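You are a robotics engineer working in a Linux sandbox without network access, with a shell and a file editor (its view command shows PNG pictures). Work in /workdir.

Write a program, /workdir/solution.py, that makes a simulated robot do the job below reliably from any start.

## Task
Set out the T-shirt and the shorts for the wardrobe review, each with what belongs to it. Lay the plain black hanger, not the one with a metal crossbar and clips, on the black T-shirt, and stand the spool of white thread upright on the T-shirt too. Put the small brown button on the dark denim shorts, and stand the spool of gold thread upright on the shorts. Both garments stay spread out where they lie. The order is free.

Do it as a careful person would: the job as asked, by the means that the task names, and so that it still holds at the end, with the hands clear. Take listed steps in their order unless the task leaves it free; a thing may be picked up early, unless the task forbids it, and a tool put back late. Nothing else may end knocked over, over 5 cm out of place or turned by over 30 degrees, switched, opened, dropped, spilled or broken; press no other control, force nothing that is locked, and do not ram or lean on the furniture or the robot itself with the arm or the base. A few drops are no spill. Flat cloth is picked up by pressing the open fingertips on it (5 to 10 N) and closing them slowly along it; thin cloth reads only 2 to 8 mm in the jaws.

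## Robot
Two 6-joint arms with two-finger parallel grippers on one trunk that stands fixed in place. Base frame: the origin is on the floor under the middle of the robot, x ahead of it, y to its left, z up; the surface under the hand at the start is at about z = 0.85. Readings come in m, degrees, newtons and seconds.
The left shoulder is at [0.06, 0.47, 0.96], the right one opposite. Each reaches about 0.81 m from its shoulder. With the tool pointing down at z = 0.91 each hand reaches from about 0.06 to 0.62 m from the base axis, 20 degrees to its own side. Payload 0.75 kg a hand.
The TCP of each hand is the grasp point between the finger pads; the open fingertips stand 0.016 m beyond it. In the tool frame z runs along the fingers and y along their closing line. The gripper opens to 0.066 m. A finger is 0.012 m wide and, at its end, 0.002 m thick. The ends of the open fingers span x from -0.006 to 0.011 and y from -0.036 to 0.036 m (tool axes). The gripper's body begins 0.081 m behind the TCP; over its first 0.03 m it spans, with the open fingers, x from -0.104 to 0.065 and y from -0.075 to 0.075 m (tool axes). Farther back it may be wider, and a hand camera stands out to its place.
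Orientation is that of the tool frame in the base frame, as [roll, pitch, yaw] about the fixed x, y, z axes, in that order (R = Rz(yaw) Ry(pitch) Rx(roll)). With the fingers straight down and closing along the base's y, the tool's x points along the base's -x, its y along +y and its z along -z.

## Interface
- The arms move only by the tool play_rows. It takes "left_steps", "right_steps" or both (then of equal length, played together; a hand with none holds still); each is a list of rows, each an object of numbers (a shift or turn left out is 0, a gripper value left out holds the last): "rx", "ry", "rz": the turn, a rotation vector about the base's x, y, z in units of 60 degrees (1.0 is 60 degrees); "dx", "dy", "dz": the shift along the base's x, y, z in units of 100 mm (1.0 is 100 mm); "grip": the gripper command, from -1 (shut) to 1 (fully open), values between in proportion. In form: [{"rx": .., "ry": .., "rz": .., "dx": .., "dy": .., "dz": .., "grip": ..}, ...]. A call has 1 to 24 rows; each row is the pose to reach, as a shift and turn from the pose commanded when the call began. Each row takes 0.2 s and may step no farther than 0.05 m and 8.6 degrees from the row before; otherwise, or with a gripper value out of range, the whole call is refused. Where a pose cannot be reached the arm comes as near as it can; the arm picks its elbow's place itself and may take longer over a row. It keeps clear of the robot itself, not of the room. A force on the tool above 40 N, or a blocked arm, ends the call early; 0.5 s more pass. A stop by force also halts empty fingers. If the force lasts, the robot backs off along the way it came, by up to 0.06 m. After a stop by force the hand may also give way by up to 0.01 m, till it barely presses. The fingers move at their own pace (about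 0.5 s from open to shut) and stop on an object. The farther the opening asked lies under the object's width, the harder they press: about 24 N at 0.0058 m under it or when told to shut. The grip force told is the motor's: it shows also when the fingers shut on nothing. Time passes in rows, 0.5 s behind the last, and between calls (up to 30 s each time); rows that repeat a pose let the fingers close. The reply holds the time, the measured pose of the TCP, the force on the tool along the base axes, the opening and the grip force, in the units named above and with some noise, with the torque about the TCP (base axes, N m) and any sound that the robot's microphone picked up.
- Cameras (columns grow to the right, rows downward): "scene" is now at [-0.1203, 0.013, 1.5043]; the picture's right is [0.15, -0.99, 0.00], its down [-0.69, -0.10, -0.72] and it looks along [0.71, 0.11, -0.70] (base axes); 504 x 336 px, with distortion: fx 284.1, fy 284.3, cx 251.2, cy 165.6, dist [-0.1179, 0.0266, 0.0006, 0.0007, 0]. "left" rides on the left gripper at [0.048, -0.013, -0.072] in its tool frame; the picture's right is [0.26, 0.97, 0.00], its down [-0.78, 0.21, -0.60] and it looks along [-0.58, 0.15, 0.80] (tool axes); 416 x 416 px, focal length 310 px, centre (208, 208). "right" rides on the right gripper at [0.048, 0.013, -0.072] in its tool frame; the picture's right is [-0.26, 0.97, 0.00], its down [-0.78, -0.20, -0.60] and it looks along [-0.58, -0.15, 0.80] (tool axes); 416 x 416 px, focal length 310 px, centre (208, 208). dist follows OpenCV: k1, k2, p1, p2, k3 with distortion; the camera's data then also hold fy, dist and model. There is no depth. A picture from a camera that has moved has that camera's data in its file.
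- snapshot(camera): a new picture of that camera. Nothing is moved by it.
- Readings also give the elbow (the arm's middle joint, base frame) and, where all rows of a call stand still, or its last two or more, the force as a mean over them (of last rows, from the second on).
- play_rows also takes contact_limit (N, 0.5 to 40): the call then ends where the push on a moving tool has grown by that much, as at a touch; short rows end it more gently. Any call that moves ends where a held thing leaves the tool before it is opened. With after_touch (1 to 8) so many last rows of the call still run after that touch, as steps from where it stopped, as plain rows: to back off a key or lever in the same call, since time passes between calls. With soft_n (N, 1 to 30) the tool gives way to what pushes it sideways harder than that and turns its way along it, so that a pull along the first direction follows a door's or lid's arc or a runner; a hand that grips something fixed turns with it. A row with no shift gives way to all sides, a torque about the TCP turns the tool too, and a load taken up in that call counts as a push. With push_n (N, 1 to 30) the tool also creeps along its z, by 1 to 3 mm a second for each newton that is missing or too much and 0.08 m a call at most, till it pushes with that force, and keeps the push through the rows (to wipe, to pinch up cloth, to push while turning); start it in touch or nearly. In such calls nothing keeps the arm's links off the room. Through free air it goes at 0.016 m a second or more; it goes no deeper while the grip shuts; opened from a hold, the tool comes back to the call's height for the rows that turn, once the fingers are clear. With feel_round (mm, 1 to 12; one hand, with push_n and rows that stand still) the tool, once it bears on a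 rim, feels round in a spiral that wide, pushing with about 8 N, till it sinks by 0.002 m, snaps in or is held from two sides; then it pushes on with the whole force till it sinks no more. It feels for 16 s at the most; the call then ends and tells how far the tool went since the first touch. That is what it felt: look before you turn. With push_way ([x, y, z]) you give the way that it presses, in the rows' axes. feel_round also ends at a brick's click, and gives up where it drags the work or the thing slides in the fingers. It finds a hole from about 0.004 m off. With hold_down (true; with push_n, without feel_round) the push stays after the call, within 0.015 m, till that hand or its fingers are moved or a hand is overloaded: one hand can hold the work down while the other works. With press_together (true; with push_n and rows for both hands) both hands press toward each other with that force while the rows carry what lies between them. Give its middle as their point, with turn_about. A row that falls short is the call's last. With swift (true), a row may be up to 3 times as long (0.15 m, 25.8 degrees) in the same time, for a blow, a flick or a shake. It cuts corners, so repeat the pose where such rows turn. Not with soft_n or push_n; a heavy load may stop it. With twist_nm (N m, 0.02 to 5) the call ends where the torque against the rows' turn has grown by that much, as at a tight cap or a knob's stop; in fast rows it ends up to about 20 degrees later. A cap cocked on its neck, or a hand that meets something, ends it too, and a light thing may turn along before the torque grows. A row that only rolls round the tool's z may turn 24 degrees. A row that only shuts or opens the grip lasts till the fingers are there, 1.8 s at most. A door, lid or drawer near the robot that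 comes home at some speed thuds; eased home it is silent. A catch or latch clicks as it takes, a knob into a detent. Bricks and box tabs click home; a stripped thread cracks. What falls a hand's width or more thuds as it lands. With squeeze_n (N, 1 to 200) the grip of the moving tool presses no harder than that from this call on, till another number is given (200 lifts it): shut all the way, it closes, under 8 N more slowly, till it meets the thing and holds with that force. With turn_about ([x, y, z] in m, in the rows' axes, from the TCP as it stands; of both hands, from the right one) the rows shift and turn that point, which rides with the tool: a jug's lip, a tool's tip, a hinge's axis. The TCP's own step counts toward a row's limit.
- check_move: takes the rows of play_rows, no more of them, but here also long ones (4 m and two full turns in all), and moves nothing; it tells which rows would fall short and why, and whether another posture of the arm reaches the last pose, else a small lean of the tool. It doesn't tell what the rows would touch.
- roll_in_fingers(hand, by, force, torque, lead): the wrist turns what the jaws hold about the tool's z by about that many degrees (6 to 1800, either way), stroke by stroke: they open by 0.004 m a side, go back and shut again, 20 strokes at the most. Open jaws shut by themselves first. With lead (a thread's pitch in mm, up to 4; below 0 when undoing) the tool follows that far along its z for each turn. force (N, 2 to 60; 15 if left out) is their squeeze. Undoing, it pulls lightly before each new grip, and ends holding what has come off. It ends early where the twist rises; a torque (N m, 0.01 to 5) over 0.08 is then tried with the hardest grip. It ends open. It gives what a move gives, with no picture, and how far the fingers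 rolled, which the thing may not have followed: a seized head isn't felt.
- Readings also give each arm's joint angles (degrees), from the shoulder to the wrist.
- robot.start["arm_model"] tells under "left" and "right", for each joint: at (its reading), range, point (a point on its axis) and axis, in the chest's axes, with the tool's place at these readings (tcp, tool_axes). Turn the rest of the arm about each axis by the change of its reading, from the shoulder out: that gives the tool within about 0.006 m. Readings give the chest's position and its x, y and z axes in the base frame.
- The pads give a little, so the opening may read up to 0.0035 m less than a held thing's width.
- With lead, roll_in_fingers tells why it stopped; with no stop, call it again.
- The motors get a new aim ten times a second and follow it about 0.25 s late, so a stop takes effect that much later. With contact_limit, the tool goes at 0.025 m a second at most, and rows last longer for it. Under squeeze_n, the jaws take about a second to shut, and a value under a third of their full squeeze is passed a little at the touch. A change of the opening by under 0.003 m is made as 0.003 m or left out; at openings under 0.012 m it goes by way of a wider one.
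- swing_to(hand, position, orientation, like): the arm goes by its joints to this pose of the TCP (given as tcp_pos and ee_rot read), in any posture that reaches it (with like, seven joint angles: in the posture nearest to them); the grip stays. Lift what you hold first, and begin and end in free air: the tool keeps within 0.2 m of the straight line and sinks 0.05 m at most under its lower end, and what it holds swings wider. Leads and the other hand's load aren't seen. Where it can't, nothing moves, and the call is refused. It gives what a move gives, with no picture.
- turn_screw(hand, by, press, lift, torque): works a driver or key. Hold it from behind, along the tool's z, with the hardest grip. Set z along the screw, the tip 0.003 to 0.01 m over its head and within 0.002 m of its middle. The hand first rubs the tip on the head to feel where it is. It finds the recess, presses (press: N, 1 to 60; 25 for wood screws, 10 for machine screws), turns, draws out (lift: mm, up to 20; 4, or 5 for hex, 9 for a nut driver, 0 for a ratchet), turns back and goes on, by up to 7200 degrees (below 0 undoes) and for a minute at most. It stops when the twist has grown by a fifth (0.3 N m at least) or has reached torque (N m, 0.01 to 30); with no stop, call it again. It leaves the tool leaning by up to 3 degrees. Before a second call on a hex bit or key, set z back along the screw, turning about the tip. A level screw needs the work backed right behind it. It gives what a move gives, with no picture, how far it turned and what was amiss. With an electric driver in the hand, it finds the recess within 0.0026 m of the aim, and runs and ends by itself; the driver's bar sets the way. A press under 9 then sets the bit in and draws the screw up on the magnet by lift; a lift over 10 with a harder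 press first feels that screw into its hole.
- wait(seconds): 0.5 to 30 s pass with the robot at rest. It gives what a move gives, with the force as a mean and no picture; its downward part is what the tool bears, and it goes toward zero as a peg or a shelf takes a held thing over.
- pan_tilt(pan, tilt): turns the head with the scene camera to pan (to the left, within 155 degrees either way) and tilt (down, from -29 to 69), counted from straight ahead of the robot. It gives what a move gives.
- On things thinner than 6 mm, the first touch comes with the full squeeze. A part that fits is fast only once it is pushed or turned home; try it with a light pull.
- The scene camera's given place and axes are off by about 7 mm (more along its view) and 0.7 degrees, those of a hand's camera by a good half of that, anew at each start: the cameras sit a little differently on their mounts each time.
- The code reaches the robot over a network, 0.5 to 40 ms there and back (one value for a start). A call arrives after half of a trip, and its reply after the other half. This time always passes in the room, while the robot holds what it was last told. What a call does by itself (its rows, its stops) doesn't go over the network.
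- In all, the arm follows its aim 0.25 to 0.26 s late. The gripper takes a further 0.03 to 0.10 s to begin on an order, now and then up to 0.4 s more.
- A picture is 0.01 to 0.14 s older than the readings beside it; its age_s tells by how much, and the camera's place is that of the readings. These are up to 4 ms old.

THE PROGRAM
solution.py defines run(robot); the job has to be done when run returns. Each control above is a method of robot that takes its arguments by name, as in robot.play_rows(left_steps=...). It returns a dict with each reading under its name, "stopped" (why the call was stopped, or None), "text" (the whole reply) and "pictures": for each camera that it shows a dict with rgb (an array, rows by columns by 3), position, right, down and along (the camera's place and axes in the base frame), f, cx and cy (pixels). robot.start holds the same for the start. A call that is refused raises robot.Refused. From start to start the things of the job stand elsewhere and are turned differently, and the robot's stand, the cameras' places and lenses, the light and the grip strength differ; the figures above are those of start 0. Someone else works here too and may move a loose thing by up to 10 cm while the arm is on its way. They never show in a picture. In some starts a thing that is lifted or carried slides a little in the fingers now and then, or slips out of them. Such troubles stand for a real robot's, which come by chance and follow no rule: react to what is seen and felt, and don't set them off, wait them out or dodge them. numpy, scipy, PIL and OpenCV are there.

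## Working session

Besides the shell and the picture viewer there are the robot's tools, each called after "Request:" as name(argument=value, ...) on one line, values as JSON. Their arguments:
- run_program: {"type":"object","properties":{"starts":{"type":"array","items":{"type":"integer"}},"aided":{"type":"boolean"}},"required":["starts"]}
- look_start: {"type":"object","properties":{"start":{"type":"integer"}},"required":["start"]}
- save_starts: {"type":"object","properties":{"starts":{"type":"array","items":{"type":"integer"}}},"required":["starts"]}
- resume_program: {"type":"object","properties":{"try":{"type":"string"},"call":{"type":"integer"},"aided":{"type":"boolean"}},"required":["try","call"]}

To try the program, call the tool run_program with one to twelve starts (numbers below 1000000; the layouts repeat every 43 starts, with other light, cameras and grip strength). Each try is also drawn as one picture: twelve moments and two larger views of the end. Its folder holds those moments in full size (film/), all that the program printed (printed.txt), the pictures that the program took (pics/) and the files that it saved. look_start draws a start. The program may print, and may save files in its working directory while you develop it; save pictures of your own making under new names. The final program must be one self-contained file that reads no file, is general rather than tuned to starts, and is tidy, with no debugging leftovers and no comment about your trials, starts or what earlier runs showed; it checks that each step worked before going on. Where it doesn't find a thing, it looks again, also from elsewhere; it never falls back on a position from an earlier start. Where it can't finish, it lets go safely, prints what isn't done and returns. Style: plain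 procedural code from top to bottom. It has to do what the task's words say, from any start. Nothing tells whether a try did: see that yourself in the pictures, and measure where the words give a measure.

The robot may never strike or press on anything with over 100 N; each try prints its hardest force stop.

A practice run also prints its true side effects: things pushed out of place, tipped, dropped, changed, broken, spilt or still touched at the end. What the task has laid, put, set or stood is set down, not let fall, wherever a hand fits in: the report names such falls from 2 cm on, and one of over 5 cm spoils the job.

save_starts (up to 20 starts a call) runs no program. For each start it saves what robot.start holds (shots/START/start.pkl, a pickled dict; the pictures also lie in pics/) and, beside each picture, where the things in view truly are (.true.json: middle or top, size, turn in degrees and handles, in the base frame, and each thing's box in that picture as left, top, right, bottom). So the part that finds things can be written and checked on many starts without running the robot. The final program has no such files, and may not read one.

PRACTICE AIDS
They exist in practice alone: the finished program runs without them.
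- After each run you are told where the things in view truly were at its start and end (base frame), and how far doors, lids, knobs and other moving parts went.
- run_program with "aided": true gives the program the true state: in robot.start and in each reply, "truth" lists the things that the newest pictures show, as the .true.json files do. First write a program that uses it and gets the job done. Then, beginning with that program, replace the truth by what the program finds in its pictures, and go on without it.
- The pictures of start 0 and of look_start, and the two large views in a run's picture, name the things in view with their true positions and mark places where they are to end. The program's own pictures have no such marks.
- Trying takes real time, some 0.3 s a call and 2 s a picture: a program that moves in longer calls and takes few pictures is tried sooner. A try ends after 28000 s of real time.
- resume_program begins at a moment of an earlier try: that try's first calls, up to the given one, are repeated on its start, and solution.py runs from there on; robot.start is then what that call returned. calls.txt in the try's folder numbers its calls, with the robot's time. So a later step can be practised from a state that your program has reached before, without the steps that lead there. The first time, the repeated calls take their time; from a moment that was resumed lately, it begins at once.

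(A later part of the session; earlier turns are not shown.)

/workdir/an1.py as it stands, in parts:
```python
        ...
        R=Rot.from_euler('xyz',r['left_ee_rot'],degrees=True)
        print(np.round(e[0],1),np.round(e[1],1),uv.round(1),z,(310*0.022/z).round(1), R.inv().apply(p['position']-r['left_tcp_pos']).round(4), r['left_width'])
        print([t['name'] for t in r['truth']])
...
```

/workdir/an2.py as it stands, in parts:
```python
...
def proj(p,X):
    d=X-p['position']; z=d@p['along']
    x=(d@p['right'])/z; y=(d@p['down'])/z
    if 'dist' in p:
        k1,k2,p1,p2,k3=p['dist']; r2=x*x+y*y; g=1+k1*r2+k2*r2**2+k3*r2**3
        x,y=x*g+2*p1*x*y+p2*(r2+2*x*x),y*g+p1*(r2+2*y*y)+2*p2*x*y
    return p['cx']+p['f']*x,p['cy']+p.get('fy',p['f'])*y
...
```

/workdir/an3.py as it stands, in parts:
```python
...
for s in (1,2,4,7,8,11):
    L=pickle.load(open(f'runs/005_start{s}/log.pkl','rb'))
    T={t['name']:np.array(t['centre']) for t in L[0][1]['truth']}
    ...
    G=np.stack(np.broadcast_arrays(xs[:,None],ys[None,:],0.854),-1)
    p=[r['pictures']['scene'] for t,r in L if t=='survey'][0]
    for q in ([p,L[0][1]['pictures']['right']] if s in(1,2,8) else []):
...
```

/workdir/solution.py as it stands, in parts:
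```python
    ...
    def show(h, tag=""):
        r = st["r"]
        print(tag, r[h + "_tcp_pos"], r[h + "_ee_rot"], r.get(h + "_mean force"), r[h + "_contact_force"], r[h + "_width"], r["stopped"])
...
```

View /workdir/tmp/a.png

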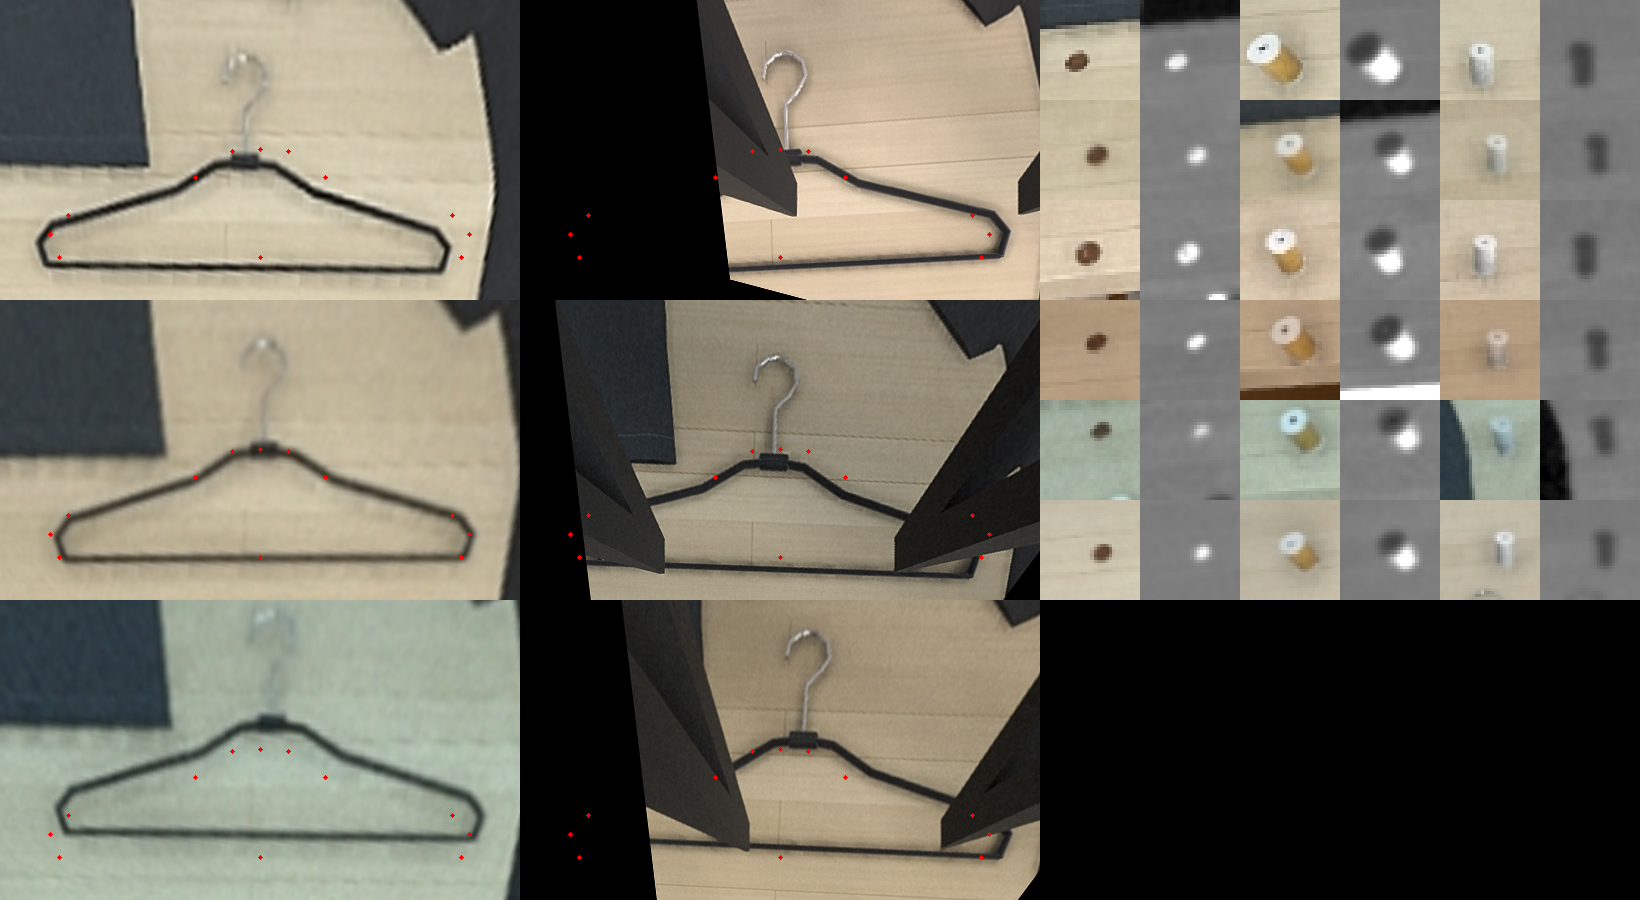

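```bash
cd /workdir; cat > core.py <<'EOF'
"""Set out the T-shirt with its hanger and white thread, and the shorts with their button and gold thread.

The head camera maps the table. Each thing is then measured again with the hand camera, gripped, carried low,
lowered until it is felt to bear on its garment, let go and looked at.
"""
from types import SimpleNamespace

import cv2
import numpy as np
from scipy.ndimage import binary_fill_holes, distance_transform_edt, map_coordinates
from scipy.optimize import minimize
from scipy.spatial.transform import Rotation

TABLE = 0.85
CLOTH = 0.004
CARRY = 0.033
UP = np.array([0.0, 0.0, 1.0])

SHOULDER = {"left": np.array([0.06, 0.47, 0.96]), "right": np.array([0.06, -0.47, 0.96])}
OUTWARD = {"left": 1, "right": -1}
WRIST_RANGE = (0.2, 0.596)
HAND_LENGTH = 0.2
TIP = 0.016
OPEN = 0.066
CAMERA_PLACE = {hand: np.array([0.0484, -0.0128 * side, -0.0723]) for hand, side in OUTWARD.items()}

CELL = 0.004
MAP_X, MAP_Y = np.arange(0.19, 0.96, CELL), np.arange(-1.0, 0.8, CELL)
MAP = np.stack(np.meshgrid(MAP_X, MAP_Y, indexing="ij"), -1)

GARMENT = {"hanger": "T-shirt", "white spool": "T-shirt", "gold spool": "shorts", "button": "shorts"}
RADIUS = {"white spool": 0.013, "gold spool": 0.013, "button": 0.0108}
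HEIGHT = {"white spool": 0.042, "gold spool": 0.042, "button": 0.004}
# Stacked cylinders, far end first: from and to along the axis, radius, and the colours that each may show.
PARTS = {
    "white spool": [(-0.021, -0.018, 0.013, "white"), (-0.018, 0.018, 0.0115, "white"),
                    (0.018, 0.021, 0.013, "white"), (0.021, 0.021, 0.0033, "any")],
    "gold spool": [(-0.021, -0.018, 0.013, "white gold"), (-0.018, 0.018, 0.0115, "gold"),
                   (0.018, 0.021, 0.013, "white"), (0.021, 0.021, 0.0033, "any")],
    "button": [(-0.002, 0.002, 0.0108, "brown")],
}
# The hanger's centre lines, from the middle of its bottom bar: x toward the hook, y along the bar.
HANGER_HALF = [(0, 0), (0, 0.201), (0.023, 0.2095), (0.042, 0.192), (0.08, 0.065), (0.106, 0.028), (0.108, 0)]
HOOK_LINE = [(0.115, 0), (0.155, 0), (0.18, -0.018), (0.2, -0.02), (0.215, 0), (0.205, 0.02), (0.188, 0.024)]
BAR_RADIUS = 0.004


class Setback(Exception):
    """A step did not work out; the table has to be looked at afresh."""


# ---------------------------------------------------------------- geometry

def unit(vector):
    return vector / np.linalg.norm(vector, axis=-1, keepdims=True)


def wrap(angle):
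    return (angle + 180) % 360 - 180


def ramp(value, low, high):
    return np.clip((value - low) / (high - low), 0, 1)


def direction(heading):
    return np.array([np.cos(np.radians(heading)), np.sin(np.radians(heading)), 0.0])


def bearing(vector):
    return np.degrees(np.arctan2(vector[1], vector[0]))


def at_height(place, height):
    return np.array([place[0], place[1], TABLE + height])


def along_line(corners, spacing=0.006):
    corners = np.array(corners, float)
    return np.vstack([np.linspace(a, b, 1 + int(np.linalg.norm(b - a) / spacing), endpoint=False)
                      for a, b in zip(corners, corners[1:])] + [corners[-1:]])


def placed(points, place, heading):
    """Flat points given in a thing's own axes, in the table's axes."""
    c, s, _ = direction(heading)
    return points @ np.array([[c, s], [-s, c]]) + np.asarray(place)[..., None, :2]


def gap(points, others):
    """For each flat point, the distance to the nearest of the others."""
    if not len(others):
        return np.full(points.shape[:-1], np.inf)
    return np.linalg.norm(points[..., None, :2] - others[:, :2], axis=-1).min(-1)


def read_map(values, points):
    return map_coordinates(values, [(points[..., 0] - MAP_X[0]) / CELL, (points[..., 1] - MAP_Y[0]) / CELL], order=1)


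def in_work_area(points):
    return ((points[..., 0] > MAP_X[0]) & (points[..., 0] < MAP_X[-1])
            & (points[..., 1] > MAP_Y[0]) & (points[..., 1] < MAP_Y[-1]))


HANGER_FRAME = np.vstack([along_line(HANGER_HALF), along_line(HANGER_HALF) * [1, -1]])
HANGER_HOOK = along_line(HOOK_LINE)
HANGER_SHAPE = np.vstack([HANGER_FRAME, HANGER_HOOK])


def tool_axes(heading, tilt):
    """The fingers close level and across the heading; they point down, swung toward the heading by the tilt."""
    return Rotation.from_euler("yz", [180 - tilt, heading], degrees=True).as_matrix()


def radial(hand, place):
    return bearing(place[:2] - SHOULDER[hand][:2])


def reaches(hand, place, heading, tilt):
    stretch = np.linalg.norm(place - HAND_LENGTH * tool_axes(heading, tilt)[:, 2] - SHOULDER[hand], axis=-1)
    return (stretch > WRIST_RANGE[0]) & (stretch < WRIST_RANGE[1])


# ---------------------------------------------------------------- moving

def tool_pose(job, hand):
    axes = Rotation.from_euler("xyz", job.now[hand + "_ee_rot"], degrees=True).as_matrix()
    return np.array(job.now[hand + "_tcp_pos"]), axes


def tool_state(job, hand):
    """The measured place, heading and tilt of a hand."""
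    place, axes = tool_pose(job, hand)
    heading = bearing(axes[:, 1]) - 90
    return place, heading, np.degrees(np.arctan2(axes[:, 2] @ direction(heading), -axes[2, 2]))


def make_row(shift=(0, 0, 0), turn=(0, 0, 0)):
    values = np.r_[np.multiply(shift, 10), np.divide(turn, 60)]
    return dict(zip(("dx", "dy", "dz", "rx", "ry", "rz"), map(float, values)))


def play(job, hand, rows):
    job.now = job.robot.play_rows(**{hand + "_steps": rows})
    if job.now["stopped"]:
        raise Setback(job.now["stopped"])


def move(job, hand, goal, heading, tilt, within=0.005, pace=0.03, rows=22):
    """Go straight to a pose, and correct by the readings for the lag of the soft joints."""
    swing = wrap(heading - radial(hand, goal))
    corrections = 0
    for _ in range(40):
        start, heading0, tilt0 = tool_state(job, hand)
        axes0 = tool_pose(job, hand)[1]
        swing0 = wrap(heading0 - radial(hand, start))
        distance = np.linalg.norm(goal - start)
        angle = abs(swing - swing0) + abs(tilt - tilt0) + abs(wrap(radial(hand, goal) - radial(hand, start)))
        if (distance < within and angle < 2.5) or corrections == 4:
            break
        count = int(np.ceil(max(distance / pace, angle / (180 * pace))))
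        while True:
            shares = np.arange(1, count + 1) / count
            places = start + shares[:, None] * (goal - start)
            turns = Rotation.from_matrix([
                tool_axes(radial(hand, place) + swing0 + share * (swing - swing0), tilt0 + share * (tilt - tilt0))
                @ axes0.T for place, share in zip(places, shares)])
            if count == 1 or np.degrees((turns[1:] * turns[:-1].inv()).magnitude().max()) < 7:
                break
            count += 2
        steps = [make_row(place - start, turn) for place, turn in zip(places, turns.as_rotvec(degrees=True))][:rows]
        play(job, hand, steps + steps[-1:])
        corrections += count <= rows
    if distance > 0.025:
        raise Setback(f"the {hand} hand does not get to its place")


def shift(job, hand, by, **options):
    place, heading, tilt = tool_state(job, hand)
    move(job, hand, place + by, heading, tilt, **options)


def set_opening(job, hand, width, rows=3):
    """Move the fingers evenly to an opening, and give the opening that they come to."""
    widths = np.linspace(job.now[hand + "_width"], width, rows + 1)[1:]
    grips = np.clip(2 * widths / OPEN - 1, -1, 1)
    play(job, hand, [{"grip": float(grip)} for grip in (*grips, grips[-1], grips[-1])])
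    return job.now[hand + "_width"]


def touch_down(job, hand, goal):
    """Sink in small steps over the goal until the hand no longer follows, which is where it bears."""
    heights = [tool_pose(job, hand)[0][2]]
    for _ in range(35):
        place = tool_pose(job, hand)[0]
        free = len(heights) == 1 or heights[-2] - heights[-1] > 0.001
        drift = np.clip(0.4 * (goal - place)[:2], -0.001, 0.001) * free
        play(job, hand, [make_row([*drift, -0.002])] * 2)
        heights.append(tool_pose(job, hand)[0][2])
        sunk = heights[0] - heights[-1]
        if len(heights) > 2 and heights[-3] - heights[-1] < 0.001 and (sunk > 0.002 or len(heights) > 6):
            if heights[-1] > goal[2] + 0.016:
                raise Setback("something is in the way under the hand")
            return
        if heights[-1] < goal[2] - 0.02:
            break
    raise Setback("no surface is felt under the hand")


def rise(job, hand, height=0.2):
    """Draw the hand back along its fingers and up, clear of everything on the table."""
    place, heading, tilt = tool_state(job, hand)
    if place[2] < TABLE + height - 0.03:
        back = -tool_pose(job, hand)[1][:, 2] * max(0.0, TABLE + 0.08 - place[2]) * (tilt > 0)
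        move(job, hand, place + back, heading, tilt, within=0.015)
        place = at_height(place + back, height)
        for _ in range(12):
            if reaches(hand, place, heading, tilt):
                break
            place -= 0.01 * direction(radial(hand, place)) * (np.linalg.norm(place - SHOULDER[hand]) > 0.4)
        move(job, hand, place, heading, tilt, within=0.02)


def park(job, hand, angle):
    """Swing an arm outward, out of the head camera's view of the table."""
    rise(job, hand)
    heading = OUTWARD[hand] * angle
    move(job, hand, at_height(SHOULDER[hand] + 0.3 * direction(heading), 0.24), heading, 0, within=0.03, pace=0.038)


# ---------------------------------------------------------------- pictures

def project(view, points):
    local = (points - view.position) @ view.axes.T
    depth = np.maximum(local[..., 2], 1e-3)
    x, y = np.clip(local[..., 0] / depth, -9, 9), np.clip(local[..., 1] / depth, -9, 9)
    k1, k2, p1, p2, k3 = view.dist
    r2 = np.minimum(x * x + y * y, 2.5)
    gain = 1 + r2 * (k1 + r2 * (k2 + r2 * k3))
    bent = [x * gain + 2 * p1 * x * y + p2 * (r2 + 2 * x * x), y * gain + p1 * (r2 + 2 * y * y) + 2 * p2 * x * y]
    return np.stack(bent, -1) * view.focal + view.centre


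def to_level(view, pixels, height):
    """Where the rays through these pixels meet a level above the table."""
    flat = ((np.reshape(pixels, (-1, 1, 2)) - view.centre) / view.focal).astype(np.float32)
    flat = cv2.undistortPoints(flat, np.eye(3), view.dist).reshape(np.shape(pixels))
    rays = flat @ view.axes[:2] + view.axes[2]
    return view.position + rays * (TABLE + height - view.position[2]) / np.minimum(rays[..., 2:], -1e-3)


def from_above(view, image, height=CLOTH):
    """A picture's values laid out on the map of the table; NaN where it does not show the table."""
    pixels = project(view, np.dstack([MAP, np.full(MAP.shape[:2], TABLE + height)])).astype(np.float32)
    image = np.where(view.hidden, np.nan, image).astype(np.float32)
    return cv2.remap(image, pixels, None, cv2.INTER_LINEAR, borderValue=np.nan)


def finger_outline(side, width, length):
    """The edge of one finger as its camera sees it, in tool axes: flank, both corners of the tip, other flank."""
    near, far = np.array([0.0053, side * width / 2, TIP]), np.array([-0.0053, side * width / 2, TIP])
    return np.array([near + length * np.array([0.17, side * 0.54, -1]), near,
                     far, far + length * np.array([-0.45, side * 0.15, -1])])


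def calibrate(job, hand, view, place, axes):
    """Find where the camera truly sits on the hand from the edges of the open fingers against a light ground."""
    mount = job.mount[hand]
    mount.lit = np.maximum(mount.lit, ramp(view.light, -0.9, -0.35).astype(np.float32))
    points, normals = [], []
    for side in (-1, 1):
        corners = finger_outline(side, job.now[hand + "_width"], 0.02) @ axes.T + place
        for a, b in zip(corners, corners[1:]):
            du, dv = unit(project(view, b) - project(view, a))
            points.append(np.linspace(a, b, 12)[1:-1])
            normals.append(np.tile([-side * dv, side * du], (10, 1)))
    points, normals = np.array(points), np.array(normals)

    def contrast(offset, image, span):
        pixels = project(view, points - (offset @ axes.T)[..., None, None, :])
        outside, inside = (map_coordinates(image, np.moveaxis(pixels + step * normals, -1, 0)[::-1], order=1)
                           for step in (span, -span))
        return (outside - inside).mean(-1)

    ticks = np.arange(-0.014, 0.0141, 0.002)
    offsets = np.stack(np.meshgrid(ticks, ticks, ticks), -1).reshape(-1, 3)
    offset = offsets[contrast(offsets, cv2.GaussianBlur(mount.lit, (0, 0), 3), 5).mean(-1).argmax()]
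    for blur in (2.5, 1.2):
        image = cv2.GaussianBlur(mount.lit, (0, 0), blur)
        offset = minimize(lambda o: -contrast(o, image, blur).mean(), offset, method="Nelder-Mead",
                          options={"initial_simplex": offset + 0.001 * np.eye(4, 3), "xatol": 3e-5}).x
    edges = contrast(offset, mount.lit, 3)
    if edges.mean() > max(mount.quality, 0.5) and min(edges[:3].max(), edges[3:].max()) > 0.6:
        mount.offset, mount.quality = offset, edges.mean()


def look(job, camera):
    """Take a picture, and sort its pixels by their colour as compared with the table's wood."""
    picture = job.robot.snapshot(camera=camera)["pictures"][camera]
    view = SimpleNamespace(
        camera=camera, position=np.array(picture["position"], float),
        axes=np.array([picture["right"], picture["down"], picture["along"]], float),
        focal=np.array([picture["f"], picture.get("fy", picture["f"])]),
        centre=np.array([picture["cx"], picture["cy"]]), dist=np.array(picture.get("dist", np.zeros(5)), float))
    rgb = cv2.GaussianBlur(picture["rgb"].astype(np.float32), (0, 0), 0.7)
    r, g, b = np.moveaxis(np.log(rgb + 4), 2, 0)
    tones = np.dstack([r - g, g - b, (r + g + b) / 3])
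    view.pixels = np.dstack(np.meshgrid(np.arange(r.shape[1]), np.arange(r.shape[0]))).astype(float)
    ground = to_level(view, view.pixels, 0)
    bare = in_work_area(ground)
    if camera != "scene":
        bare &= read_map(job.scene.cloth, ground) < -0.02
    brightest = np.percentile(tones[..., 2], 99)
    bare &= tones[..., 2] > brightest - 0.6
    if bare.mean() > 0.12 or camera not in job.wood:
        wood = job.wood[camera] = np.median(tones[bare if bare.any() else tones[..., 2] > brightest - 0.6], axis=0)
    else:
        wood = np.r_[job.wood[camera][:2], brightest - 0.1]
    red, yellow, view.light = np.moveaxis(tones - wood, 2, 0)
    view.warm = warm = red + yellow
    view.colour = {
        "white": ramp(-warm, 0.05, 0.12) * ramp(view.light, -0.8, -0.55),
        "gold": ramp(warm, 0.06, 0.18) * ramp(yellow - red, -0.02, 0.06),
        "brown": (ramp(warm - 0.2 * np.maximum(view.light, -1.1), 0.15, 0.33) * ramp(yellow - red, 0.2, 0.1)
                  * ramp(-view.light, 0.2, 0.5)),
        "any": np.ones_like(warm)}
    hidden = np.zeros(warm.shape, np.uint8)
    if camera == "scene":
        for hand in SHOULDER:
            place, axes = tool_pose(job, hand)
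            arm = along_line([SHOULDER[hand], job.now[hand + "_elbow"], place - HAND_LENGTH * axes[:, 2], place], 0.02)
            for point, (u, v) in zip(arm, project(view, arm)):
                depth = (point - view.position) @ view.axes[2]
                if depth > 0.1:
                    cv2.circle(hidden, (int(u), int(v)), int(0.05 * view.focal[0] / depth), 1, -1)
    else:
        place, axes = tool_pose(job, camera)
        view.position = place + axes @ CAMERA_PLACE[camera]
        width = job.now[camera + "_width"]
        if width > OPEN - 0.003 and job.mount[camera].quality < 0.93:
            calibrate(job, camera, view, place, axes)
        view.position = view.position + axes @ job.mount[camera].offset
        for side in (-1, 1):
            corners = finger_outline(side, width, 0.07)
            corners = np.vstack([corners, corners[[3, 0]] + [0, side * 0.1, 0]])
            cv2.fillPoly(hidden, [project(view, corners @ axes.T + place).round().astype(np.int32)], 1)
        hidden = cv2.dilate(hidden, np.ones((5, 5), np.uint8))
    view.hidden = hidden > 0
    return view


# ---------------------------------------------------------------- finding things

def colour_of(view, names):
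    return np.minimum(sum(view.colour[name] for name in names.split()), 1) * ~view.hidden


def own_colour(view, name):
    return colour_of(view, " ".join({word for part in PARTS[name] for word in part[3].split()} - {"any"}))


def fit_shape(view, name, centre, axis, rest=None, sway=8):
    """Fit a spool or button to the picture by its overlap with pixels of the right colours.

    The fit may move the axis by about `sway` degrees; `rest` is the height at which the middle is expected.
    """
    ray = centre - view.position
    distance = np.linalg.norm(ray)
    size = 2 * RADIUS[name] * view.focal[0] / (ray @ view.axes[2])
    zoom, side = 44 / size, 140 if name != "button" else 90
    corner = project(view, centre) - side / 2 / zoom
    warp = np.c_[zoom * np.eye(2), -zoom * corner]

    def cut_out(image):
        return cv2.warpAffine(image.astype(np.float32), warp, (side, side))

    shown, own = cut_out(~view.hidden), cut_out(own_colour(view, name))
    layers = np.stack([np.zeros_like(own)] + [cut_out(colour_of(view, part[3])) for part in PARTS[name]])
    rows, columns = np.indices(own.shape)
    across = unit(np.cross(ray, view.axes[1]))
    steps = np.array([across * 0.003, unit(np.cross(ray, across)) * 0.003, ray * 0.03])
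    lean = unit(np.cross(axis, [0.6, 0.64, 0.48]))
    leans = np.array([lean, np.cross(axis, lean)]) * np.radians(sway)
    slack = 0.001 if view.camera == "scene" else 0.005 + 0.04 * distance
    angles = np.linspace(0, 2 * np.pi, 24, endpoint=False)

    def overlap(middle, pole):
        pole = pole * np.sign(pole @ (view.position - middle))
        spoke = unit(np.cross(pole, across + 0.01 * lean))
        ring = np.cos(angles)[:, None] * spoke + np.sin(angles)[:, None] * np.cross(pole, spoke)
        rims = np.array([[end * pole + part[2] * ring for end in part[:2]] for part in PARTS[name]]) + middle
        outlines = ((project(view, rims) - corner) * zoom * 16).reshape(len(rims), -1, 2).astype(np.int32)
        labels = np.zeros(own.shape, np.uint8)
        for number, outline in enumerate(outlines, 1):
            cv2.fillConvexPoly(labels, cv2.convexHull(outline), number, shift=4)
        inside = labels > 0
        area = max(shown[inside].sum(), 0.5 * inside.sum(), 1)
        return layers[labels, rows, columns].sum() / (area + own[~inside].sum())

    def unpack(x):
        return centre + x[:3] @ steps, unit(axis + x[3:] @ leans)

    def cost(x):
        middle, pole = unpack(x)
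        off_level = 0 if rest is None else (middle[2] - TABLE - rest) / slack
        return 0.01 * (off_level ** 2 + x[3:] @ x[3:]) - overlap(middle, pole)

    x = np.zeros(5)
    for step in (1.0, -0.5):
        result = minimize(cost, x, method="Nelder-Mead",
                          options={"initial_simplex": x + step * np.eye(6, 5), "xatol": 0.03, "fatol": 5e-4})
        x = result.x
    middle, pole = unpack(x)
    return SimpleNamespace(name=name, place=middle, axis=pole, score=-result.fun, upright=abs(pole[2]) > 0.85)


def find_small(view, name, near=None, radius=0.13, avoid=()):
    """Find a spool, standing or lying, or the button; give None where there is none."""
    half = HEIGHT[name] / 2
    ground = to_level(view, view.pixels, half)
    allowed = in_work_area(ground) & (gap(ground, np.array(avoid)) > 0.03)
    if near is not None:
        allowed &= np.linalg.norm((ground - near)[..., :2], axis=-1) < radius
    if not allowed.any():
        return None
    typical = np.median(ground[allowed], axis=0) if near is None else near
    size = 2 * RADIUS[name] * view.focal[0] / max((typical - view.position) @ view.axes[2], 0.08)
    own = (own_colour(view, name) * allowed).astype(np.float32)
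    response = cv2.GaussianBlur(own, (0, 0), 0.35 * size) - 1.5 * cv2.GaussianBlur(own, (0, 0), 1.2 * size)
    if name == "gold spool":
        gold = cv2.GaussianBlur(view.colour["gold"].astype(np.float32), (0, 0), 0.6 * size)
        response *= ramp(gold, 0.005, 0.04)
    peaks = allowed & (response > 0.12) & (response == cv2.dilate(response, np.ones((int(size) * 2 + 1,) * 2)))
    pixels = view.pixels[peaks][np.argsort(-response[peaks])[:4]]
    fits = [fit_shape(view, name, to_level(view, pixel, half), UP, half) for pixel in pixels]
    best = max(fits, key=lambda fit: fit.score, default=None)
    if best and name != "button" and best.score < 0.86:
        start = to_level(view, project(view, best.place), RADIUS[name])
        lying = max((fit_shape(view, name, start, direction(heading), RADIUS[name], 12)
                     for heading in range(0, 180, 45)), key=lambda fit: fit.score)
        best = lying if lying.score > best.score + 0.03 else best
    return best if best and best.score > (0.35 if view.camera == "scene" else 0.55) else None


def find_hanger(light, near=None):
    """Match the plain hanger's closed frame to the thin dark lines on a map of the table's lightness."""
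    shown = np.isfinite(light)
    filled = np.where(shown, light, -2).astype(np.float32)
    kernel = cv2.getStructuringElement(cv2.MORPH_ELLIPSE, (7, 7))
    lines = ramp(cv2.morphologyEx(filled, cv2.MORPH_BLACKHAT, kernel), 0.1, 0.5) * shown
    lines = np.minimum(1.3 * cv2.GaussianBlur(lines.astype(np.float32), (0, 0), 1.0), 1)
    allowed = True if near is None else np.linalg.norm(MAP - near.place[:2], axis=-1) < 0.13
    best, span = (-1.0, None), int(0.22 / CELL)
    for heading in np.arange(0, 360, 3) if near is None else near.heading + np.arange(-30, 31, 3):
        stencil = np.zeros((2 * span + 1,) * 2, np.float32)
        np.add.at(stencil, tuple((placed(HANGER_FRAME, (0, 0), heading) / CELL + span).round().astype(int).T), 1)
        votes = cv2.filter2D(lines, -1, stencil, borderType=cv2.BORDER_CONSTANT) * allowed
        if votes.max() > best[0]:
            best = votes.max(), np.r_[MAP.reshape(-1, 2)[votes.argmax()], heading]
    weights = np.exp(-(HANGER_FRAME[:, 1] / 0.15) ** 2)
    x = minimize(lambda x: -weights @ read_map(lines, placed(HANGER_FRAME, x[:2], x[2])), best[1], method="Nelder-Mead",
                 options={"initial_simplex": best[1] + np.eye(4, 3) * [0.003, 0.003, 1.5], "xatol": 1e-3}).x
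    points = placed(HANGER_FRAME, x[:2], x[2])
    seen, found = read_map(shown.astype(float), points) > 0.9, read_map(lines, points) > 0.4
    bar = HANGER_FRAME[:, 0] == 0
    if (found & bar).sum() < 12 or (found & ~bar).sum() < 15 or found.sum() < 0.55 * seen.sum():
        return None
    return SimpleNamespace(name="hanger", place=at_height(x, BAR_RADIUS), heading=x[2], score=found.sum() / seen.sum())


def depth_inside(mask):
    """The distance to a mask's edge: positive within it, negative outside."""
    return CELL * (distance_transform_edt(mask) - distance_transform_edt(~mask))


def find_garments(light, warm):
    """The T-shirt and the shorts are the two large dark sheets; the denim is the bluer one."""
    dark = cv2.morphologyEx((light < -0.7).astype(np.uint8), cv2.MORPH_OPEN, np.ones((7, 7), np.uint8))
    count, labels = cv2.connectedComponents(dark)
    sheets = [binary_fill_holes(labels == number) for number in range(1, count)]
    sheets = sorted((sheet for sheet in sheets if sheet.sum() * CELL ** 2 > 0.08), key=np.sum)[-2:]
    if len(sheets) < 2:
        return {}
    sheets.sort(key=lambda sheet: np.nanmedian(warm[sheet]))
    return {name: SimpleNamespace(inside=depth_inside(sheet), middle=MAP[sheet].mean(0))
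            for name, sheet in zip(("shorts", "T-shirt"), sheets)}


def survey(job, attempt=0):
    """Map the table with the head camera. Later attempts look with the head and the arms turned otherwise."""
    views = []
    for hand, pan in job.pans:
        park(job, hand, (45, 70)[hand == "right"] + (0, 15, -15)[attempt % 3])
    for hand, pan in job.pans:
        job.now = job.robot.pan_tilt(pan=pan * (1, 0.5, 1.4)[attempt % 3], tilt=(48, 42, 54)[attempt % 3])
        views.append(look(job, "scene"))
    job.pans.reverse()
    aside = [from_above(view, np.linalg.norm(view.pixels - view.centre, axis=-1)) for view in views]
    first = np.nan_to_num(aside[0], nan=1e6) < np.nan_to_num(aside[1], nan=1e6)
    light = np.where(first, *(from_above(view, view.light) for view in views))
    garments = find_garments(light, np.where(first, *(from_above(view, view.warm) for view in views)))
    if not garments:
        raise Setback("the garments are not seen")
    things = {"hanger": find_hanger(light)}
    for name in ("gold spool", "white spool", "button"):
        avoid = [thing.place for thing in things.values() if thing and thing.name == "gold spool"]
        fits = [find_small(view, name, avoid=avoid) for view in views]
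        things[name] = max(filter(None, fits), key=lambda fit: fit.score, default=None)
    job.scene = SimpleNamespace(garments=garments, things=things,
                                cloth=np.maximum(*(garment.inside for garment in garments.values())))
EOF
cat > offline.py <<'EOF'
import pickle,numpy as np,cv2,time
from types import SimpleNamespace as NS
import core as C
class Fake:
    def __init__(s): s.r=None
    def snapshot(s,camera): return s.r
def newjob():
    j=NS(robot=Fake(),now=None,wood={},mount={h:NS(lit=0,offset=np.zeros(3),quality=0) for h in C.SHOULDER},scene=NS(cloth=np.full(C.MAP.shape[:2],-1.0)))
    return j
def view_of(job,r):
    job.now=r; job.robot.r=r; cam=list(r['pictures'])[0]
    return C.look(job,cam)
def draw(view,rgb,f):
    im=rgb.copy()
    if f is None: return im
    if f.name=='hanger':
        P=C.placed(C.HANGER_SHAPE,f.place,f.heading); 
        for u in C.project(view,np.c_[P,np.full(len(P),0.854)]): cv2.circle(im,(int(u[0]),int(u[1])),1,(255,0,0),-1)
        return im
    a=f.axis; s=C.unit(np.cross(a,[.6,.64,.48])); t=np.linspace(0,6.283,30)[:,None]
    for e in(-1,1):
        P=f.place+e*C.HEIGHT[f.name]/2*a+C.RADIUS[f.name]*(np.cos(t)*s+np.sin(t)*np.cross(a,s))
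        cv2.polylines(im,[(C.project(view,P)*16).astype(np.int32)],True,(255,0,0),1,cv2.LINE_AA,4)
    return im
TN={'white spool':'thread spool','gold spool':'gold topstitching thread','button':'button'}
EOF
cat > t1.py <<'EOF'
from offline import *
rows=[]
for s in (1,2,4,7,8,11):
    L=pickle.load(open(f'runs/005_start{s}/log.pkl','rb')); job=newjob()
    T={t['name']:np.array(t['centre']) for t in L[0][1]['truth']}; row=[]
    for tag,r in L:
        if tag=='survey':
            t0=time.time(); v=view_of(job,r); light=C.from_above(v,v.light); G=C.find_garments(light,C.from_above(v,v.warm))
            job.scene=NS(cloth=np.maximum(*(g.inside for g in G.values())))
            h=C.find_hanger(light); print(s,{k:g.middle.round(3) for k,g in G.items()},h.place.round(3),round(h.heading,1),round(h.score,2),round(time.time()-t0,1))
            av=[]
            for n in('gold spool','white spool','button'):
                t0=time.time(); f=C.find_small(v,n,avoid=av); 
                if n=='gold spool': av=[f.place]
                print('   ',n[:5],f and (((f.place-T[TN[n]])*1000).round(),round(f.score,2),f.upright),round(time.time()-t0,1),end='')
            print()
        if tag in('gold','white','button','hanger'):
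            t0=time.time(); v=view_of(job,r); m=job.mount[v.camera]
            if tag=='hanger':
                f=C.find_hanger(C.from_above(v,v.light),h); txt=f and (f.place.round(4),round(f.heading,1),round(f.score,2))
            else:
                n=tag+' spool' if tag!='button' else tag
                f=C.find_small(v,n,T[TN[n]]); txt=f and (((f.place-T[TN[n]])*1000).round(1),f.axis.round(2),round(f.score,2))
            print('   ',tag,(m.offset*1000).round(1),round(m.quality,2),str(txt).replace('array','').replace('np.float64',''),round(time.time()-t0,1))
            im=draw(v,r['pictures'][v.camera]['rgb'],f); im[v.hidden,1]+=30
            row.append(cv2.resize(im[:300],None,fx=.62,fy=.62,interpolation=cv2.INTER_AREA))
    rows.append(np.hstack([row[i] for i in(0,1,3,4,5,7)]))
cv2.imwrite('tmp/a.png',np.vstack(rows)[:,:,::-1])
EOF
python3 t1.py | sed 's/np.float64//g; s/array//g; s/np.float32//g'
```

```text
1 {'shorts': ([0.629, 0.364]), 'T-shirt': ([ 0.525, -0.438])} [0.347 0.007 0.854] -0.9 0.99 0.4
    gold  (([-2., 16.,  0.]), (0.8), np.True_) 0.5    white (([-18.,  14.,  -0.]), (0.82), np.True_) 0.4    butto (([-9., 13., -0.]), (0.71), np.True_) 0.1
    gold [-0.9  1.5  1.8] 1.0 None 0.5
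    gold [-0.9  1.5  1.8] 1.0 (([ 4.7, -3.5, -0.8]), ([-0.05, -0.01,  1.  ]), (0.86)) 0.4
    button [-0.9  1.5  1.8] 1.0 (([ 1.2, -6.9, -9.7]), ([ 0.02, -0.  ,  1.  ]), (0.94)) 0.1
    button [-0.9  1.5  1.8] 1.0 (([ 3.6, -5.2, -8.3]), ([0.04, 0.01, 1.  ]), (0.94)) 0.1
    hanger [0. 0. 0.] 0 (([ 0.3613, -0.0329,  0.854 ]), (3.5), (1.01)) 0.1
    hanger [-9.7 -0.8 10.4] 0.85 (([ 0.3642, -0.0336,  0.854 ]), (3.6), (1.03)) 0.1
    white [-9.8 -0.8 10.5] 0.99 (([  1.5,  -5.6, -10.1]), ([0.01, 0.04, 1.  ]), (0.96)) 0.2
    white [-9.8 -0.8 10.5] 0.99 (([ 4.2, -3.3, -7. ]), ([0.03, 0.05, 1.  ]), (0.97)) 0.1
2 {'shorts': ([0.636, 0.245]), 'T-shirt': ([ 0.55 , -0.571])} [ 0.358 -0.114  0.854] 0.0 1.0 0.4
    gold  (([-0., -3., -0.]), (0.73), np.True_) 0.5    white (([ 1., -5.,  0.]), (0.79), np.True_) 0.4    butto (([-4., -5.,  0.]), (0.59), np.True_) 0.1
    gold [0. 0. 0.] 0 (([12.1,  3.9, -1.5]), ([-0.17, -0.02,  0.99]), (0.86)) 0.4
    gold [-1.3  0.  -0.7] 0.88 (([ 9.4, -0.4, -2.3]), ([-0.13, -0.01,  0.99]), (0.85)) 0.4
    button [-1.3 -0.1 -0.5] 1.0 (([ 14.3,  -3.8, -11.1]), ([ 0.04, -0.03,  1.  ]), (0.94)) 0.2
    button [-1.3 -0.1 -0.5] 1.0 (([10. , -6. , -8.2]), ([ 0.08, -0.03,  1.  ]), (0.94)) 0.1
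    hanger [-9.9 -4.3  3.4] 0.69 (([ 0.3585, -0.0901,  0.854 ]), (-1.8), (1.0)) 0.1
    hanger [-10.   -4.3   3.6] 0.95 (([ 0.3602, -0.0796,  0.854 ]), (-2.8), (0.98)) 0.1
    white [-10.   -4.3   3.6] 0.95 (([6.6, 0.8, 4.7]), ([ 0.03, -0.04,  1.  ]), (0.96)) 0.1
    white [-10.   -4.3   3.6] 0.95 (([ 4.9, -0.9,  4.6]), ([ 0.02, -0.05,  1.  ]), (0.96)) 0.1
4 {'shorts': ([0.636, 0.258]), 'T-shirt': ([ 0.551, -0.552])} [ 0.362 -0.101  0.854] 0.3 1.0 0.4
    gold  (([ 2.,  8., -0.]), (0.76), np.True_) 0.5    white (([-0., 10.,  0.]), (0.82), np.True_) 0.4    butto (([ 1.,  6., -0.]), (0.67), np.True_) 0.1
    gold [-5.9  1.6  5.8] 0.59 (([ 6.6, -3.7, -0.3]), ([-0.18,  0.07,  0.98]), (0.89)) 0.2
    gold [-6.1  1.6  5.6] 0.95 (([ 3.3, -3.5, -1.8]), ([-0.01,  0.01,  1.  ]), (0.87)) 0.2
    button [-6.1  1.6  5.6] 0.95 (([  4. ,  -5.8, -10.5]), ([ 0.04, -0.02,  1.  ]), (0.9)) 0.1
    button [-6.1  1.6  5.6] 0.95 (([ 3.2, -6.1, -7.1]), ([ 0.08, -0.01,  1.  ]), (0.9)) 0.1
    hanger [0. 0. 0.] 0 (([ 0.358 , -0.1291,  0.854 ]), (3.0), (0.92)) 0.1
    hanger [-4.2  0.9 -0.2] 0.87 (([ 0.3619, -0.1326,  0.854 ]), (3.8), (1.0)) 0.1
    white [-4.2  1.  -0. ] 0.99 (([-0.5, -6. , -5.9]), ([-0.  ,  0.04,  1.  ]), (0.96)) 0.1
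    white [-4.2  1.  -0. ] 0.99 (([ 2.5, -3.4, -4.4]), ([0.  , 0.04, 1.  ]), (0.97)) 0.1
7 {'shorts': ([0.656, 0.348]), 'T-shirt': ([ 0.546, -0.468])} [ 0.366 -0.01   0.854] -1.1 1.0 0.4
    gold  (([15.,  5.,  0.]), (0.79), np.True_) 0.5    white (([ 8., -6.,  0.]), (0.8), np.True_) 0.4    butto (([15.,  1., -0.]), (0.7), np.True_) 0.2
    gold [-5.1  0.3  5.6] 1.0 None 0.5
    gold [-5.1  0.3  5.6] 1.0 (([ 62.1, -30.3,  -2.8]), ([ 0.01, -0.  ,  1.  ]), (0.9)) 0.3
    button [-5.1  0.3  5.6] 1.0 (([  3.6,   0.7, -11.2]), ([ 0.06, -0.01,  1.  ]), (0.94)) 0.1
    button [-5.1  0.3  5.6] 1.0 (([ 4.3,  0.5, -7.4]), ([0.09, 0.  , 1.  ]), (0.94)) 0.1
    hanger [0. 0. 0.] 0 (([ 0.3674, -0.0248,  0.854 ]), (2.0), (0.97)) 0.1
    hanger [-1.6  4.4  3.9] 0.86 (([ 0.3651, -0.031 ,  0.854 ]), (2.8), (1.04)) 0.1
    white [-1.6  4.4  4. ] 1.0 (([ 4.4, -6. , -8.8]), ([-0.01,  0.02,  1.  ]), (0.95)) 0.2
    white [-1.6  4.4  4. ] 1.0 (([ 6.4, -4.6, -6. ]), ([0.01, 0.05, 1.  ]), (0.96)) 0.1
8 {'shorts': ([0.678, 0.345]), 'T-shirt': ([ 0.571, -0.49 ])} [ 0.382 -0.019  0.854] -1.0 1.0 0.4
    gold  (([28., -0., -0.]), (0.75), np.True_) 0.5    white (([ 34., -13.,   0.]), (0.8), np.True_) 0.5    butto (([29., -2.,  0.]), (0.57), np.True_) 0.2
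    gold [-8.4 -4.2  4.8] 0.84 (([ -9.9, -19.3,   0.8]), ([-0.1 ,  0.11,  0.99]), (0.9)) 0.2
    gold [-8.6 -4.2  5. ] 1.0 (([ -4.8, -11.4,  -1.5]), ([-0.04,  0.09,  1.  ]), (0.85)) 0.4
    button [-8.6 -4.2  5. ] 1.0 (([ -1.5, -18.7,  -9.4]), ([-0.,  0.,  1.]), (0.95)) 0.1
    button [-8.6 -4.2  5. ] 1.0 (([  0.8, -10.4,  -7.5]), ([ 0.09, -0.01,  1.  ]), (0.95)) 0.1
    hanger [0. 0. 0.] 0 (([ 0.3651, -0.0181,  0.854 ]), (-3.0), (0.94)) 0.1
    hanger [ 0.9  3.8 -0.9] 0.91 (([ 0.3618, -0.0261,  0.854 ]), (-1.9), (1.01)) 0.1
    white [ 0.7  3.8 -0.9] 1.0 (([-2.3,  2.9, -2.4]), ([-0.01, -0.02,  1.  ]), (0.81)) 0.4
    white [ 0.7  3.8 -0.9] 1.0 (([-86.8, -32.2,  48.3]), ([-0.06,  0.11,  0.99]), (0.56)) 0.5
11 {'shorts': ([0.643, 0.238]), 'T-shirt': ([ 0.551, -0.586])} [ 0.358 -0.121  0.854] -0.1 1.0 0.4
    gold  (([ 4., -6., -0.]), (0.74), np.True_) 0.5    white (([  5., -16.,  -0.]), (0.77), np.True_) 0.4    butto (([ 1., -9., -0.]), (0.55), np.True_) 0.2
    gold [-9.9  1.6  3.8] 0.99 (([ 6.1, -6.9, -1.6]), ([-0.16,  0.01,  0.99]), (0.9)) 0.2
    gold [-9.9  1.6  3.8] 0.99 (([ 4.6, -3.8, -1.4]), ([-0.07, -0.  ,  1.  ]), (0.84)) 0.3
    button [-9.9  1.6  3.8] 0.99 (([-0.4, -8.3, -8.6]), ([ 0.04, -0.01,  1.  ]), (0.95)) 0.1
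    button [-9.9  1.6  3.8] 0.99 (([ 1.3, -5.9, -6.3]), ([ 0.04, -0.01,  1.  ]), (0.95)) 0.1
    hanger [-4.9 -0.7 -3.1] 0.67 (([ 0.3594, -0.1084,  0.854 ]), (0.9), (1.01)) 0.1
    hanger [-4.9 -0.7 -3. ] 0.96 (([ 0.358 , -0.1064,  0.854 ]), (0.0), (0.99)) 0.1
    white [-4.9 -0.7 -3. ] 0.96 (([ 3.3,  0.7, -1.9]), ([0.  , 0.01, 1.  ]), (0.96)) 0.1
    white [-4.9 -0.7 -3. ] 0.96 (([ 3.8,  0.4, -1.2]), ([0.01, 0.02, 1.  ]), (0.97)) 0.1
```

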